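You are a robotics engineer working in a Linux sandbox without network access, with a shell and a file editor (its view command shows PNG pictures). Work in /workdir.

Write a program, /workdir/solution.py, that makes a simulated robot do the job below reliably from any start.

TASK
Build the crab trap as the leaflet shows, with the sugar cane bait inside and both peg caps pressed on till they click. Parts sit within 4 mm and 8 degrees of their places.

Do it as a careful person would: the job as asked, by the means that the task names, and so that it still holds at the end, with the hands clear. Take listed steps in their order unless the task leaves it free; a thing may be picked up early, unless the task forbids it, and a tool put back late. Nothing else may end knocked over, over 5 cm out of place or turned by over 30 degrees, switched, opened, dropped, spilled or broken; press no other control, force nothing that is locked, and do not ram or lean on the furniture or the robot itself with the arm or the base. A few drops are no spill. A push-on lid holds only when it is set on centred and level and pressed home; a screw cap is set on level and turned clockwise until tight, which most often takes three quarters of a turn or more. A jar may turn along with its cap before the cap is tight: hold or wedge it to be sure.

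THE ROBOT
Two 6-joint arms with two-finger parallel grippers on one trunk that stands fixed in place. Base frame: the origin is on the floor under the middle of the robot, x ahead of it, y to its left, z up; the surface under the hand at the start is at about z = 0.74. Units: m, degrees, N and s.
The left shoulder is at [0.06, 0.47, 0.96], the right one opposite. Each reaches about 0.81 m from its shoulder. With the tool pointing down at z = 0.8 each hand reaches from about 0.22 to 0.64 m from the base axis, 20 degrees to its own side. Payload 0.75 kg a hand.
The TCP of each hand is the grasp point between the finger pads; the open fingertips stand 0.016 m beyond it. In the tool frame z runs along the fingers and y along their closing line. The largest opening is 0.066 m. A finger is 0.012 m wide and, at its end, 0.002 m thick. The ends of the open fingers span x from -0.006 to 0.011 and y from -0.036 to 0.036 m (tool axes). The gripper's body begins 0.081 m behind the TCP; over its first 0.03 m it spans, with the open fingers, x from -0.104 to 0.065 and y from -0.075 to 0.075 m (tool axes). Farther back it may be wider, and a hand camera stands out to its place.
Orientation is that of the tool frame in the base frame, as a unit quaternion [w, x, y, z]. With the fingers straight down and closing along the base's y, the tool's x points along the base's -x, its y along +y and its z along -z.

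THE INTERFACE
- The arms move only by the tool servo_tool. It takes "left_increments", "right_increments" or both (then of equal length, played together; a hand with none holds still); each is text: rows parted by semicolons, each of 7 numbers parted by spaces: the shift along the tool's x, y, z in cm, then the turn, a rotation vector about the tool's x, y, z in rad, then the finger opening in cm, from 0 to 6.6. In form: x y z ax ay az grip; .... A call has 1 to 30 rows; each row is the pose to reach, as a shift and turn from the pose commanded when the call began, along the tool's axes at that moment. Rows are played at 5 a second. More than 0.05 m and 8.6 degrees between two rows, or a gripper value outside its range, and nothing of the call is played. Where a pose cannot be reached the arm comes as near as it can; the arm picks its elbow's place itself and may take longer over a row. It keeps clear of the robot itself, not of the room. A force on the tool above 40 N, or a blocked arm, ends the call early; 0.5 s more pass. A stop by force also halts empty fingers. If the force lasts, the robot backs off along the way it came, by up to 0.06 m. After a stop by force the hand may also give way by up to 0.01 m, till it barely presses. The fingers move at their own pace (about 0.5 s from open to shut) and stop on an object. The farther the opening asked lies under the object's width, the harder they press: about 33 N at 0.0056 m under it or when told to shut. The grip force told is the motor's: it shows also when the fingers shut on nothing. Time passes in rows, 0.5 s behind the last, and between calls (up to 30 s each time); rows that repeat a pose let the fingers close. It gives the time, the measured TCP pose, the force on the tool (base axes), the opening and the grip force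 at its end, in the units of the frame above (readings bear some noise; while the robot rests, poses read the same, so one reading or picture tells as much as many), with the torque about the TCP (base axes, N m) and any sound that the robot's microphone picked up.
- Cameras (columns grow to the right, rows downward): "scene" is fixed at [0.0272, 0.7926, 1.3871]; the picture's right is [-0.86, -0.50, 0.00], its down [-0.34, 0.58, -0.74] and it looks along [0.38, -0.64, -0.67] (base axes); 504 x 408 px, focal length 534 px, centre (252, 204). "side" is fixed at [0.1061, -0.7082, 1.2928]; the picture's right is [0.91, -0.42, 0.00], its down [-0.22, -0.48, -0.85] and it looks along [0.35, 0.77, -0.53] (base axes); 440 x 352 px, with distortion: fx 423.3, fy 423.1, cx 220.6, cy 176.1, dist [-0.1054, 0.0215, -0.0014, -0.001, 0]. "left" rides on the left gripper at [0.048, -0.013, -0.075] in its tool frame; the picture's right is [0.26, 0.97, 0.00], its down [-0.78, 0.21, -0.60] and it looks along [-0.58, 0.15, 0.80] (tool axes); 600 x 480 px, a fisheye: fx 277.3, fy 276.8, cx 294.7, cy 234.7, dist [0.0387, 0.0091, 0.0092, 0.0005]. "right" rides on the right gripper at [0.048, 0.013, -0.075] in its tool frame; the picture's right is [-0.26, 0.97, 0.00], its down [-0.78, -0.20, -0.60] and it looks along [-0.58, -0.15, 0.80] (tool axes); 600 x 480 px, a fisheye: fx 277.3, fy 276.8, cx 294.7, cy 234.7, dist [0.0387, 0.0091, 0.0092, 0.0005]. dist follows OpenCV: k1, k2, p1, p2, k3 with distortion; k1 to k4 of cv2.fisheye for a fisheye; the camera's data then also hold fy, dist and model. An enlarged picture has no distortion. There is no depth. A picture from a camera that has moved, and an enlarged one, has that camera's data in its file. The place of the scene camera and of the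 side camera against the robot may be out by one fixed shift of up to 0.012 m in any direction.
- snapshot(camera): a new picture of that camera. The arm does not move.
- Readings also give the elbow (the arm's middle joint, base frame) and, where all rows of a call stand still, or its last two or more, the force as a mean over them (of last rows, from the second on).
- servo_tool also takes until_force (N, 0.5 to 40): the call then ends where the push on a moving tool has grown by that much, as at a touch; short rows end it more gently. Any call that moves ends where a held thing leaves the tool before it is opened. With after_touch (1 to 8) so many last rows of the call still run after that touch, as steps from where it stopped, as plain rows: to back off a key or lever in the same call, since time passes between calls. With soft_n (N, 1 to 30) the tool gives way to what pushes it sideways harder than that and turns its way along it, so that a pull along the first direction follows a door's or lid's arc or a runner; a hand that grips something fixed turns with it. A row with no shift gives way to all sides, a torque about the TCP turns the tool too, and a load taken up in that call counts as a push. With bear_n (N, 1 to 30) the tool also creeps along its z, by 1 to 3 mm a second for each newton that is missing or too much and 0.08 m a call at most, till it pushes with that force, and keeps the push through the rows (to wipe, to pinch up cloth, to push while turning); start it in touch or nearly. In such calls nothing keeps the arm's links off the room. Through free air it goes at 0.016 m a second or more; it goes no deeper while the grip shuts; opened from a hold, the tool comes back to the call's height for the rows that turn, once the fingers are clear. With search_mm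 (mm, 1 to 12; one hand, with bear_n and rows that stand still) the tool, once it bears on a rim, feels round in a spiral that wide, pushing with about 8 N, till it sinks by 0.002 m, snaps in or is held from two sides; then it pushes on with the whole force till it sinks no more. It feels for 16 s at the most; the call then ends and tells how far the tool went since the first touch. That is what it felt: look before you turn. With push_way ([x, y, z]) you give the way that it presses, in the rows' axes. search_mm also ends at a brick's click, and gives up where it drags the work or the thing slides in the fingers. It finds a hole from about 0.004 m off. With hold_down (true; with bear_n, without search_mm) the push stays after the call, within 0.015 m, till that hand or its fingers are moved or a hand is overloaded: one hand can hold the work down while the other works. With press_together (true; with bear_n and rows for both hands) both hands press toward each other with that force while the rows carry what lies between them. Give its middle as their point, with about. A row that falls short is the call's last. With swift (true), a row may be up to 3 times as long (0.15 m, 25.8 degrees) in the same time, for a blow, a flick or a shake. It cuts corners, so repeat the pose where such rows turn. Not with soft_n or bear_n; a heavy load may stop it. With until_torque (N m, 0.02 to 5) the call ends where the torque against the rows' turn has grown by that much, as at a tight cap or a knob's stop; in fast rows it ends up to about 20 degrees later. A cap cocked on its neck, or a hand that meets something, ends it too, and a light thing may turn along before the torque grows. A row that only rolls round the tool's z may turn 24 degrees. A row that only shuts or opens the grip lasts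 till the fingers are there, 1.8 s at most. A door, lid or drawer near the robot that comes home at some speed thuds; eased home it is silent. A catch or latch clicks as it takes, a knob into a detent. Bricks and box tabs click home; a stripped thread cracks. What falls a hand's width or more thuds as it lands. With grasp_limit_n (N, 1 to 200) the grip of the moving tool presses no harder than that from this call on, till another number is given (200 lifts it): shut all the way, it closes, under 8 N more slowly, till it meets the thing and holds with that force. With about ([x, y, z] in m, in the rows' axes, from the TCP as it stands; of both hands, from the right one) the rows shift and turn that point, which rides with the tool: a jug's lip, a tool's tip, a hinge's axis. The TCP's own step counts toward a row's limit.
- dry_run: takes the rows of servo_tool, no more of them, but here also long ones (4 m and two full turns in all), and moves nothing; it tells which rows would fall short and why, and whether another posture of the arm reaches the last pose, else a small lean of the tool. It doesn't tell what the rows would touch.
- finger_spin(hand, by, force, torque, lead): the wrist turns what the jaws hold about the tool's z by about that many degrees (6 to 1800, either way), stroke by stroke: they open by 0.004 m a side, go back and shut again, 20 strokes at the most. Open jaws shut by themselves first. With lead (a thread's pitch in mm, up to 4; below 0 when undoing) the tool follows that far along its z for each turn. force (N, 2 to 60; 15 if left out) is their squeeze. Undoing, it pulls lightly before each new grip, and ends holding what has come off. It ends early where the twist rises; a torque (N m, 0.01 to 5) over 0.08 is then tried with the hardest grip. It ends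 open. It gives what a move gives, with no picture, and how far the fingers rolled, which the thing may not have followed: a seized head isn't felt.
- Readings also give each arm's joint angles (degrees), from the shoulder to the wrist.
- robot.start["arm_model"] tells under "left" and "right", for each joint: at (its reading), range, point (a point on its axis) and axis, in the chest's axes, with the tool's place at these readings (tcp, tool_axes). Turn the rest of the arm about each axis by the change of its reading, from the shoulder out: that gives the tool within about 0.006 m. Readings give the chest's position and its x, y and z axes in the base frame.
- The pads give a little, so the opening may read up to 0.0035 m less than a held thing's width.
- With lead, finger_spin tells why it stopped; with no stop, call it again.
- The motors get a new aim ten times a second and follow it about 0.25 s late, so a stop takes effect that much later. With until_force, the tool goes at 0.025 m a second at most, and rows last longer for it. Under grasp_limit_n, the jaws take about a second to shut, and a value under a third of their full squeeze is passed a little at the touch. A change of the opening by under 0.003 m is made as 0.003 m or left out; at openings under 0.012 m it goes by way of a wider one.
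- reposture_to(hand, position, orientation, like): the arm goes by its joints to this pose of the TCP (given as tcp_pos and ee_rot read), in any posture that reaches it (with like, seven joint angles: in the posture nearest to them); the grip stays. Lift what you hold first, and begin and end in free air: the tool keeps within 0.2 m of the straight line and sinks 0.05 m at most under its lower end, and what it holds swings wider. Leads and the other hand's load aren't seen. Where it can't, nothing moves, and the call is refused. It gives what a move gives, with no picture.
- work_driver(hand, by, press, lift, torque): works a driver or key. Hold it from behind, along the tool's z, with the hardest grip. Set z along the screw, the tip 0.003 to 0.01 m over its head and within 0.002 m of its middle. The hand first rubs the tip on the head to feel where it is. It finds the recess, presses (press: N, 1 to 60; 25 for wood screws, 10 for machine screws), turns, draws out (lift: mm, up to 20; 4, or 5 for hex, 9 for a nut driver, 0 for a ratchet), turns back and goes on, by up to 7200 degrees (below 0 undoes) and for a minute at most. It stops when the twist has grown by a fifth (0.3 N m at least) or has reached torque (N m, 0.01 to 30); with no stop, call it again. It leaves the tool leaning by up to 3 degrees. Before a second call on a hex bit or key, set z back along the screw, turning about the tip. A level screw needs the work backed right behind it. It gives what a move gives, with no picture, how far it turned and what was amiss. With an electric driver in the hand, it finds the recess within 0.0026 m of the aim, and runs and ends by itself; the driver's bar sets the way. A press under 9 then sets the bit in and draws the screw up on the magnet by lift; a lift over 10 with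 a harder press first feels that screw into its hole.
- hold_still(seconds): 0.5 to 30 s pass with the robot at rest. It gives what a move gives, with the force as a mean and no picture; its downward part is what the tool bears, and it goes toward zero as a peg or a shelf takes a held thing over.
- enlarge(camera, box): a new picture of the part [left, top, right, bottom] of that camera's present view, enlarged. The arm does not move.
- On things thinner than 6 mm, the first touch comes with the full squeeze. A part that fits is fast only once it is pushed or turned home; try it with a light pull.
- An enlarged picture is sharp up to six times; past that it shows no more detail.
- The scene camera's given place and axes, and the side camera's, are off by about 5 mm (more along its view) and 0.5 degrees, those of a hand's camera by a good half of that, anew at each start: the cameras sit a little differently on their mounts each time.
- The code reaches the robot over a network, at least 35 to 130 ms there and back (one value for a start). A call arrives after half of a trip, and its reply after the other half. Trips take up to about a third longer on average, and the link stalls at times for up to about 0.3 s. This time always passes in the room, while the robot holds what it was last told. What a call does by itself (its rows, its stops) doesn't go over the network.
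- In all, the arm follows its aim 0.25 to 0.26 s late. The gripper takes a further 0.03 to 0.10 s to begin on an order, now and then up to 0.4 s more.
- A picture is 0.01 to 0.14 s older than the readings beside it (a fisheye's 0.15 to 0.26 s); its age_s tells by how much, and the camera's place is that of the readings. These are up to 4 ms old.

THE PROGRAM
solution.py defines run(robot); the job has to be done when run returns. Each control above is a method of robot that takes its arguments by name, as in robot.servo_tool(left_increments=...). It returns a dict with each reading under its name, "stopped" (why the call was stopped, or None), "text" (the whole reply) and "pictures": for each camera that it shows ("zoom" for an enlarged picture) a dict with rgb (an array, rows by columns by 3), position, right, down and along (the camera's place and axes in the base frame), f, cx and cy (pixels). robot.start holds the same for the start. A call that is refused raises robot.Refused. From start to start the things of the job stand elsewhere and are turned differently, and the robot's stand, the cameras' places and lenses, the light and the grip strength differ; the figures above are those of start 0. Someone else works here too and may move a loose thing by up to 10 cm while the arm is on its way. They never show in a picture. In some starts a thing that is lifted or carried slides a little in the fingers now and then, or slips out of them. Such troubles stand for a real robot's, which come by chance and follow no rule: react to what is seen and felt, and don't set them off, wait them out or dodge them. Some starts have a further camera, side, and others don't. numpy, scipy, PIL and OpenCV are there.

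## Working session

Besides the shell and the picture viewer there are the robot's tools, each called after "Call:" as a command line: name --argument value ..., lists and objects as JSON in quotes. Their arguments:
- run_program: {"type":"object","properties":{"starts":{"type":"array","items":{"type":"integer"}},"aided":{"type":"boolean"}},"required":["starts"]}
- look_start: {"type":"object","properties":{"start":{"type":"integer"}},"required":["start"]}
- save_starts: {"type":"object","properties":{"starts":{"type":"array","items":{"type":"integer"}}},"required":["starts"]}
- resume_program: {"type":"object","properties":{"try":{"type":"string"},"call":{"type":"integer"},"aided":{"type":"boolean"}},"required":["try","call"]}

Start 0 reads:
time: 0.0
left_tcp_pos: [0.3433, 0.0833, 1.0349]
left_ee_rot: [-0.007, 0.003, 1.0, 0.01]
left_force: [-0.9, 0.0, -0.1]
left_ft_torque: [-0.01, -0.02, -0.04]
left_width: 0.0661
left_grip_force: 0.2
left_joint angles: [53.8, 26.2, 0.0, 57.7, 0.1, 97.5, 53.4]
left_elbow: [0.17, 0.3202, 1.203]
right_tcp_pos: [0.3104, -0.1699, 1.0871]
right_ee_rot: [-0.007, -0.002, 1.0, -0.006]
right_force: [0.4, -0.6, -0.5]
right_ft_torque: [0.0, -0.02, 0.02]
right_width: 0.0661
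right_grip_force: 0.1
right_joint angles: [50.1, 7.3, 0.0, 75.7, 0.2, 98.1, 49.8]
right_elbow: [0.1221, -0.396, 1.2499]
chest position: [0.0001, 0.0003, 0.9601]
chest axes: [[1.0, -0.0002, 0.0], [0.0002, 1.0, 0.0], [0.0, 0.0, 1.0]]
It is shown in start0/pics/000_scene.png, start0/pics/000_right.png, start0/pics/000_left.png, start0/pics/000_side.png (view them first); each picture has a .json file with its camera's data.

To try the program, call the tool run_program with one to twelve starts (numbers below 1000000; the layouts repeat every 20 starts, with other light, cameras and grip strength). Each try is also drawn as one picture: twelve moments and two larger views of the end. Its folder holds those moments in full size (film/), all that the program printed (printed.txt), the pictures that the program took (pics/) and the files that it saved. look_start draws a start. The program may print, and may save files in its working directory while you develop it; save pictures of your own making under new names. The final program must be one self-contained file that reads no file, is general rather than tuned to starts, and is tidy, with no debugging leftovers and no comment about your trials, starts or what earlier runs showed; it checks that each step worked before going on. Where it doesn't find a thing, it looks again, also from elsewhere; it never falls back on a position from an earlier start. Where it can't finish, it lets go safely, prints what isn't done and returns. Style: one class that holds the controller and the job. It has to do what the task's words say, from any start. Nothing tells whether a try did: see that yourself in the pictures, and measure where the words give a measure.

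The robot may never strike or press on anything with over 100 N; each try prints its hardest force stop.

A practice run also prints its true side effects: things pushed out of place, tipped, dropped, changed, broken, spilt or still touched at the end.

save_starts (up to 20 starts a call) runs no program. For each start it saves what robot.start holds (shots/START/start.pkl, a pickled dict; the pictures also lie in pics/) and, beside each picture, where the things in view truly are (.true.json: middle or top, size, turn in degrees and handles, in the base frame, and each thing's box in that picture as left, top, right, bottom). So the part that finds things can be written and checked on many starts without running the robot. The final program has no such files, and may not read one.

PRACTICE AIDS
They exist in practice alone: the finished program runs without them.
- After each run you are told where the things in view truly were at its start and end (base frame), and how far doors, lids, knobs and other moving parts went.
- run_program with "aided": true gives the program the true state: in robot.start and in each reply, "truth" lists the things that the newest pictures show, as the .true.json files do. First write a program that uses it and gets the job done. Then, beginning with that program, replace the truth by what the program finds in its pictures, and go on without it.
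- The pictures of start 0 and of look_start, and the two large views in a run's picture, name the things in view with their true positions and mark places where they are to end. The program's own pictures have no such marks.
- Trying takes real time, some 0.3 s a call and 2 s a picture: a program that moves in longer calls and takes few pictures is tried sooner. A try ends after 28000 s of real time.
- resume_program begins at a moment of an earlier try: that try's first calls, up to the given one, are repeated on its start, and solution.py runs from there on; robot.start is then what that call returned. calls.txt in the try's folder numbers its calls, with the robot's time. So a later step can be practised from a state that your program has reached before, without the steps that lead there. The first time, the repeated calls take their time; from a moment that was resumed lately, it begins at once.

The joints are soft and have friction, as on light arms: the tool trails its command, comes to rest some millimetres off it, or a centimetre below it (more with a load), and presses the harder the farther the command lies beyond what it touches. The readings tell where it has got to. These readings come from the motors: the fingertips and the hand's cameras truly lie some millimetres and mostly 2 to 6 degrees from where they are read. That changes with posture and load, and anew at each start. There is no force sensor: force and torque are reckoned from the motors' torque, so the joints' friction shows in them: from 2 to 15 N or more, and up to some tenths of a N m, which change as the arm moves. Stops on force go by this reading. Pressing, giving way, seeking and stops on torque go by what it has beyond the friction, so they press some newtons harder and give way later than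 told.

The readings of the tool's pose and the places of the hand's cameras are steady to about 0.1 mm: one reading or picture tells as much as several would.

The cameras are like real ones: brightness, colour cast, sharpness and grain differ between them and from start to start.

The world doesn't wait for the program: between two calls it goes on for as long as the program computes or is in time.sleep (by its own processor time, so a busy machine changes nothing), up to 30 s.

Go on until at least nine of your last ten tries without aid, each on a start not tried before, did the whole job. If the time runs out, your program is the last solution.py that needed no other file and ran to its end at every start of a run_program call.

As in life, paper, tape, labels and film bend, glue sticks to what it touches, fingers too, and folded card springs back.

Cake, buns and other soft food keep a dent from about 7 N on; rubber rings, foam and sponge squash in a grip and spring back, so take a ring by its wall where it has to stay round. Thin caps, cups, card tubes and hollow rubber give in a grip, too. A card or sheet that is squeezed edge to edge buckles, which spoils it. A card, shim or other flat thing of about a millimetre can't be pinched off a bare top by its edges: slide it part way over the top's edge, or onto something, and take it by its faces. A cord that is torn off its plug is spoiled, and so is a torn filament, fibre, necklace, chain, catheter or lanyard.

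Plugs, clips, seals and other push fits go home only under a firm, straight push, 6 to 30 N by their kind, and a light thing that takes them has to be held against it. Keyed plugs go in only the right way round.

```bash
cd /workdir; ls -laR . | head -60; for f in start0/pics/*.json; do echo $f; cat $f; echo; done; nproc; free -g; python3 -V
```

```text
.:
total 16
drwxr-xr-x  4 agent agent 4096 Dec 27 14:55 .
drwxr-xr-x 22 root  root  4096 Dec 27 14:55 ..
drwxr-xr-x  2 agent agent 4096 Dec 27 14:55 pics
drwxr-xr-x  3 agent agent 4096 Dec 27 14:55 start0

./pics:
total 8
drwxr-xr-x 2 agent agent 4096 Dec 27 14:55 .
drwxr-xr-x 4 agent agent 4096 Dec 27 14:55 ..

./start0:
total 12
drwxr-xr-x 3 agent agent 4096 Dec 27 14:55 .
drwxr-xr-x 4 agent agent 4096 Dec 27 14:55 ..
drwxr-xr-x 2 agent agent 4096 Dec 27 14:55 pics

./start0/pics:
total 1436
drwxr-xr-x 2 agent agent   4096 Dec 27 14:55 .
drwxr-xr-x 3 agent agent   4096 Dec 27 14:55 ..
-rw-r--r-- 1 agent agent    272 Jan  1  1970 000_left.json
-rw-r--r-- 1 agent agent 469777 Jan  1  1970 000_left.png
-rw-r--r-- 1 agent agent    275 Jan  1  1970 000_right.json
-rw-r--r-- 1 agent agent 369680 Jan  1  1970 000_right.png
-rw-r--r-- 1 agent agent    198 Jan  1  1970 000_scene.json
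-rw-r--r-- 1 agent agent 359714 Jan  1  1970 000_scene.png
-rw-r--r-- 1 agent agent    278 Jan  1  1970 000_side.json
-rw-r--r-- 1 agent agent 238547 Jan  1  1970 000_side.png
start0/pics/000_left.json
{"position": [0.2956, 0.0692, 1.1095], "right": [-0.2507, 0.9677, 0.0239], "down": [0.7855, 0.189, 0.5892], "along": [0.5657, 0.1666, -0.8076], "f": 277.3, "cx": 294.7, "cy": 234.7, "fy": 276.8, "dist": [0.0387, 0.0091, 0.0092, 0.0005], "model": "fisheye", "age_s": 0.207}
start0/pics/000_right.json
{"position": [0.2631, -0.1566, 1.1619], "right": [0.252, 0.9676, -0.0138], "down": [0.7845, -0.1958, 0.5883], "along": [0.5666, -0.1592, -0.8085], "f": 277.3, "cx": 294.7, "cy": 234.7, "fy": 276.8, "dist": [0.0387, 0.0091, 0.0092, 0.0005], "model": "fisheye", "age_s": 0.177}
start0/pics/000_scene.json
{"position": [0.0272, 0.7926, 1.3871], "right": [-0.8636, -0.5041, 0.0], "down": [-0.3363, 0.5761, -0.745], "along": [0.3756, -0.6434, -0.6671], "f": 533.5, "cx": 252.0, "cy": 204.0, "age_s": 0.094}
start0/pics/000_side.json
{"position": [0.1061, -0.7082, 1.2928], "right": [0.9082, -0.4184, 0.0], "down": [-0.2222, -0.4822, -0.8474], "along": [0.3546, 0.7697, -0.5309], "f": 423.3, "cx": 220.6, "cy": 176.1, "fy": 423.1, "dist": [-0.1054, 0.0215, -0.0014, -0.001, 0], "model": "radial", "age_s": 0.036}
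2
               total        used        free      shared  buff/cache   available
Mem:               3           0           3           0           0           3
Swap:              0           0           0
Python 3.13.15
```

View /workdir/start0/pics/000_scene.png

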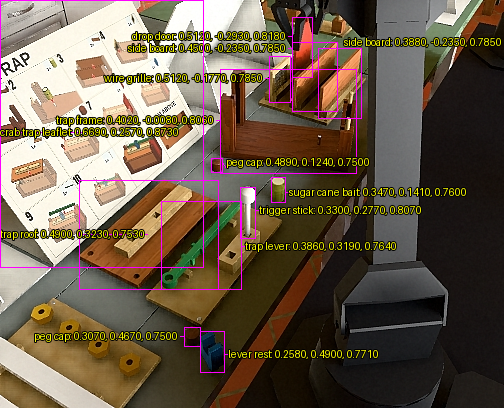

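View /workdir/start0/pics/000_right.png

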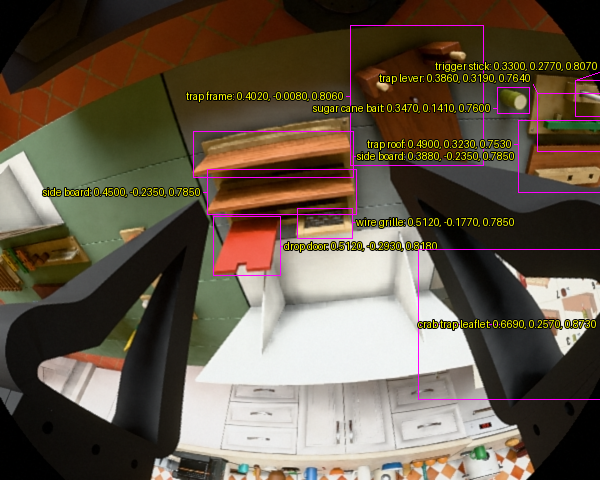

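View /workdir/start0/pics/000_left.png

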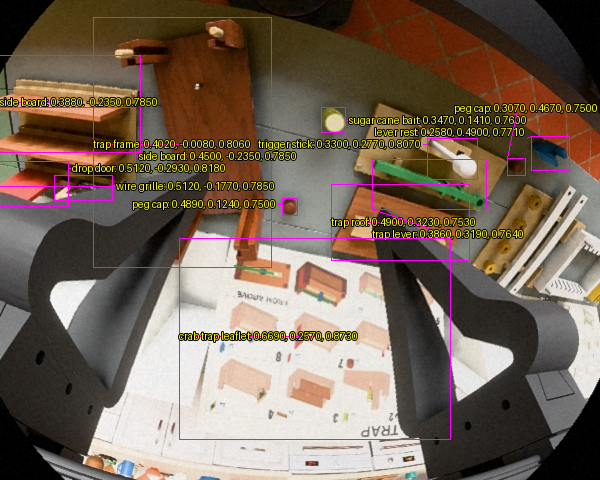

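View /workdir/start0/pics/000_side.png

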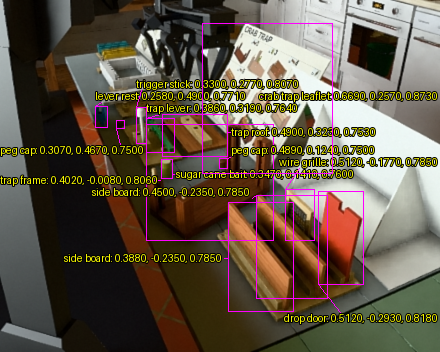

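Call:
save_starts --starts '[0,1,2,3,4,5,6,7,8,9,10,11,12,13,14,15,16,17,18,19]'

```text
shots/0: start.pkl, pics/000_scene.true.json, pics/000_right.true.json, pics/000_left.true.json, pics/000_side.true.json
shots/1: start.pkl, pics/000_scene.true.json, pics/000_right.true.json, pics/000_left.true.json, pics/000_side.true.json
shots/2: start.pkl, pics/000_scene.true.json, pics/000_right.true.json, pics/000_left.true.json, pics/000_side.true.json
shots/3: start.pkl, pics/000_scene.true.json, pics/000_right.true.json, pics/000_left.true.json, pics/000_side.true.json
shots/4: start.pkl, pics/000_scene.true.json, pics/000_right.true.json, pics/000_left.true.json, pics/000_side.true.json
shots/5: start.pkl, pics/000_scene.true.json, pics/000_right.true.json, pics/000_left.true.json, pics/000_side.true.json
shots/6: start.pkl, pics/000_scene.true.json, pics/000_right.true.json, pics/000_left.true.json, pics/000_side.true.json
shots/7: start.pkl, pics/000_scene.true.json, pics/000_right.true.json, pics/000_left.true.json, pics/000_side.true.json
shots/8: start.pkl, pics/000_scene.true.json, pics/000_right.true.json, pics/000_left.true.json, pics/000_side.true.json
shots/9: start.pkl, pics/000_scene.true.json, pics/000_right.true.json, pics/000_left.true.json, pics/000_side.true.json
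shots/10: start.pkl, pics/000_scene.true.json, pics/000_right.true.json, pics/000_left.true.json, pics/000_side.true.json
shots/11: start.pkl, pics/000_scene.true.json, pics/000_right.true.json, pics/000_left.true.json, pics/000_side.true.json
shots/12: start.pkl, pics/000_scene.true.json, pics/000_right.true.json, pics/000_left.true.json, pics/000_side.true.json
shots/13: start.pkl, pics/000_scene.true.json, pics/000_right.true.json, pics/000_left.true.json, pics/000_side.true.json
shots/14: start.pkl, pics/000_scene.true.json, pics/000_right.true.json, pics/000_left.true.json, pics/000_side.true.json
shots/15: start.pkl, pics/000_scene.true.json, pics/000_right.true.json, pics/000_left.true.json, pics/000_side.true.json
shots/16: start.pkl, pics/000_scene.true.json, pics/000_right.true.json, pics/000_left.true.json, pics/000_side.true.json
shots/17: start.pkl, pics/000_scene.true.json, pics/000_right.true.json, pics/000_left.true.json, pics/000_side.true.json
shots/18: start.pkl, pics/000_scene.true.json, pics/000_right.true.json, pics/000_left.true.json, pics/000_side.true.json
shots/19: start.pkl, pics/000_scene.true.json, pics/000_right.true.json, pics/000_left.true.json, pics/000_side.true.json
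```

```bash
cd /workdir; ls -R shots | head -40; cat shots/0/pics/*scene.true.json; python3 -c "
import pickle
d=pickle.load(open('shots/0/start.pkl','rb'))
for k,v in d.items():
    if k=='pictures':
        for c,p in v.items(): print(c,{a:(b if a!='rgb' else b.shape) for a,b in p.items()})
    else: print(k,repr(v))
"; pip list 2>/dev/null
```

```text
shots:
0
1
10
11
12
13
14
15
16
17
18
19
2
3
4
5
6
7
8
9

shots/0:
pics
start.pkl

shots/0/pics:
000_left.json
000_left.png
000_left.true.json
000_right.json
000_right.png
000_right.true.json
000_scene.json
000_scene.png
000_scene.true.json
000_side.json
000_side.png
000_side.true.json

{"time_s": 0.0, "things": [{"name": "trap frame", "centre": [0.402, -0.008, 0.806], "size": [0.25, 0.12, 0.132], "yaw": 19.0, "tilt": 0, "foot_top_z": [0.74, 0.872], "box": [220, 69, 356, 173]}, {"name": "sugar cane bait", "centre": [0.347, 0.141, 0.76], "size": [0.026, 0.026, 0.04], "yaw": -105.0, "tilt": 0, "foot_top_z": [0.74, 0.78], "box": [271, 177, 285, 202]}, {"name": "side board", "centre": [0.388, -0.235, 0.785], "size": [0.213, 0.008, 0.075], "yaw": -90.0, "tilt": 0, "foot_top_z": [0.748, 0.823], "box": [318, 48, 361, 118]}, {"name": "side board", "centre": [0.45, -0.235, 0.785], "size": [0.213, 0.008, 0.075], "yaw": -90.0, "tilt": 0, "foot_top_z": [0.748, 0.823], "box": [292, 42, 337, 111]}, {"name": "wire grille", "centre": [0.512, -0.177, 0.785], "size": [0.008, 0.083, 0.075], "yaw": 0.0, "tilt": 0, "foot_top_z": [0.748, 0.823], "box": [269, 56, 290, 102]}, {"name": "trap roof", "centre": [0.49, 0.323, 0.753], "size": [0.223, 0.12, 0.026], "yaw": -90.0, "tilt": 0, "foot_top_z": [0.74, 0.766], "box": [79, 180, 218, 289]}, {"name": "drop door", "centre": [0.512, -0.293, 0.818], "size": [0.008, 0.083, 0.14], "yaw": 0.0, "tilt":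 0, "foot_top_z": [0.748, 0.888], "box": [292, 17, 312, 77]}, {"name": "lever rest", "centre": [0.258, 0.49, 0.771], "size": [0.018, 0.028, 0.063], "yaw": 63.0, "tilt": 0, "foot_top_z": [0.74, 0.803], "box": [200, 331, 224, 372]}, {"name": "trap lever", "centre": [0.386, 0.319, 0.764], "size": [0.209, 0.023, 0.012], "yaw": -90.0, "tilt": 0, "foot_top_z": [0.758, 0.77], "box": [161, 201, 241, 289]}, {"name": "trigger stick", "centre": [0.33, 0.277, 0.807], "size": [0.022, 0.022, 0.119], "yaw": -90.0, "tilt": 0, "foot_top_z": [0.748, 0.867], "box": [240, 187, 255, 238]}, {"name": "peg cap", "centre": [0.489, 0.124, 0.75], "size": [0.021, 0.021, 0.02], "yaw": 21.0, "tilt": 0, "foot_top_z": [0.74, 0.76], "box": [211, 158, 222, 172]}, {"name": "peg cap", "centre": [0.307, 0.467, 0.75], "size": [0.021, 0.021, 0.02], "yaw": -88.0, "tilt": 0, "foot_top_z": [0.74, 0.76], "box": [184, 327, 200, 346]}, {"name": "crab trap leaflet", "centre": [0.669, 0.257, 0.873], "size": [0.42, 0.193, 0.265], "yaw": -90.0, "tilt": 0, "foot_top_z": [0.74, 1.005], "box": [0, 0, 203, 267]}]}stopped None
text 'time: 0.0\nleft_tcp_pos: [0.3433, 0.0833, 1.0349]\nleft_ee_rot: [-0.007, 0.003, 1.0, 0.01]\nleft_force: [-0.9, 0.0, -0.1]\nleft_ft_torque: [-0.01, -0.02, -0.04]\nleft_width: 0.0661\nleft_grip_force: 0.2\nleft_joint angles: [53.8, 26.2, 0.0, 57.7, 0.1, 97.5, 53.4]\nleft_elbow: [0.17, 0.3202, 1.203]\nright_tcp_pos: [0.3104, -0.1699, 1.0871]\nright_ee_rot: [-0.007, -0.002, 1.0, -0.006]\nright_force: [0.4, -0.6, -0.5]\nright_ft_torque: [0.0, -0.02, 0.02]\nright_width: 0.0661\nright_grip_force: 0.1\nright_joint angles: [50.1, 7.3, 0.0, 75.7, 0.2, 98.1, 49.8]\nright_elbow: [0.1221, -0.396, 1.2499]\nchest position: [0.0001, 0.0003, 0.9601]\nchest axes: [[1.0, -0.0002, 0.0], [0.0002, 1.0, 0.0], [0.0, 0.0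, 1.0]]'
time 0.0
left_tcp_pos [0.3433, 0.0833, 1.0349]
left_ee_rot [-0.007, 0.003, 1.0, 0.01]
left_force [-0.9, 0.0, -0.1]
left_ft_torque [-0.01, -0.02, -0.04]
left_width 0.0661
left_grip_force 0.2
left_joint angles [53.8, 26.2, 0.0, 57.7, 0.1, 97.5, 53.4]
left_elbow [0.17, 0.3202, 1.203]
right_tcp_pos [0.3104, -0.1699, 1.0871]
right_ee_rot [-0.007, -0.002, 1.0, -0.006]
right_force [0.4, -0.6, -0.5]
right_ft_torque [0.0, -0.02, 0.02]
right_width 0.0661
right_grip_force 0.1
right_joint angles [50.1, 7.3, 0.0, 75.7, 0.2, 98.1, 49.8]
right_elbow [0.1221, -0.396, 1.2499]
chest position [0.0001, 0.0003, 0.9601]
chest axes [[1.0, -0.0002, 0.0], [0.0002, 1.0, 0.0], [0.0, 0.0, 1.0]]
scene {'position': array([0.0272, 0.7926, 1.3871]), 'right': array([-0.8636, -0.5041,  0.    ]), 'down': array([-0.3363,  0.5761, -0.745 ]), 'along': array([ 0.3756, -0.6434, -0.6671]), 'f': 533.5, 'cx': 252.0, 'cy': 204.0, 'age_s': 0.094, 'rgb': (408, 504, 3)}
right {'position': array([ 0.2631, -0.1566,  1.1619]), 'right': array([ 0.252 ,  0.9676, -0.0138]), 'down': array([ 0.7845, -0.1958,  0.5883]), 'along': array([ 0.5666, -0.1592, -0.8085]), 'f': 277.3, 'cx': 294.7, 'cy': 234.7, 'fy': 276.8, 'dist': array([0.0387, 0.0091, 0.0092, 0.0005]), 'model': 'fisheye', 'age_s': 0.177, 'rgb': (480, 600, 3)}
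left {'position': array([0.2956, 0.0692, 1.1095]), 'right': array([-0.2507,  0.9677,  0.0239]), 'down': array([0.7855, 0.189 , 0.5892]), 'along': array([ 0.5657,  0.1666, -0.8076]), 'f': 277.3, 'cx': 294.7, 'cy': 234.7, 'fy': 276.8, 'dist': array([0.0387, 0.0091, 0.0092, 0.0005]), 'model': 'fisheye', 'age_s': 0.207, 'rgb': (480, 600, 3)}
side {'position': array([ 0.1061, -0.7082,  1.2928]), 'right': array([ 0.9082, -0.4184,  0.    ]), 'down': array([-0.2222, -0.4822, -0.8474]), 'along': array([ 0.3546,  0.7697, -0.5309]), 'f': 423.3, 'cx': 220.6, 'cy': 176.1, 'fy': 423.1, 'dist': array([-0.1054,  0.0215, -0.0014, -0.001 ,  0.    ]), 'model': 'radial', 'age_s': 0.036, 'rgb': (352, 440, 3)}
arm_model {'left': {'at': [53.76, 26.21, 0.0, 57.71, 0.06, 97.5, 53.43], 'range': [[-175.0, 175.0], [-104.0, 70.0], [0.0, 0.0], [2.0, 178.0], [-175.0, 175.0], [-105.0, 126.0], [-175.0, 175.0]], 'point': [[0.06, 0.47, -0.0481], [0.06, 0.47, 0.0], [0.06, 0.47, 0.0], [0.1699, 0.3201, 0.2429], [0.2875, 0.1596, 0.264], [0.3463, 0.0794, 0.2746], [0.3446, 0.0815, 0.1699]], 'axis': [[0.0, 0.0, -1.0], [0.8066, 0.5912, 0.0], [0.0, 0.0, 0.0], [0.8066, 0.5912, 0.0], [-0.5878, 0.802, -0.1059], [0.8066, 0.5911, -0.0011], [0.0155, -0.0194, 0.9997]], 'slides': [False, False, False, False, False, False, False], 'tcp': [0.3432, 0.0833, 0.0749], 'tool_axes': [[-0.9999, 0.005, 0.0148], [0.0053, 0.9998, 0.0193], [-0.0147, 0.0194, -0.9997]]}, 'right': {'at': [50.07, 7.27, 0.0, 75.72, 0.16, 98.08, 49.81], 'range': [[-175.0, 175.0], [-104.0, 70.0], [0.0, 0.0], [2.0, 178.0], [-175.0, 175.0], [-105.0, 126.0], [-175.0, 175.0]], 'point': [[0.06, -0.47, -0.048], [0.06, -0.47, 0.0], [0.06, -0.47, 0.0], [0.1223, -0.3956, 0.2901], [0.2497, -0.2434, 0.3145], [0.3134, -0.1673, 0.3267], [0.3119, -0.1686, 0.2219]], 'axis':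 [[0.0, 0.0, 1.0], [-0.7668, 0.6419, 0.0], [0.0, 0.0, 0.0], [-0.7668, 0.6419, 0.0], [0.6371, 0.7611, 0.122], [-0.767, 0.6416, 0.0028], [-0.0142, -0.0125, -0.9998]], 'slides': [False, False, False, False, False, False, False], 'tcp': [0.3107, -0.1698, 0.1269], 'tool_axes': [[-0.9999, -0.0041, 0.0134], [-0.0042, 0.9999, -0.0125], [-0.0134, -0.0125, -0.9998]]}}
```

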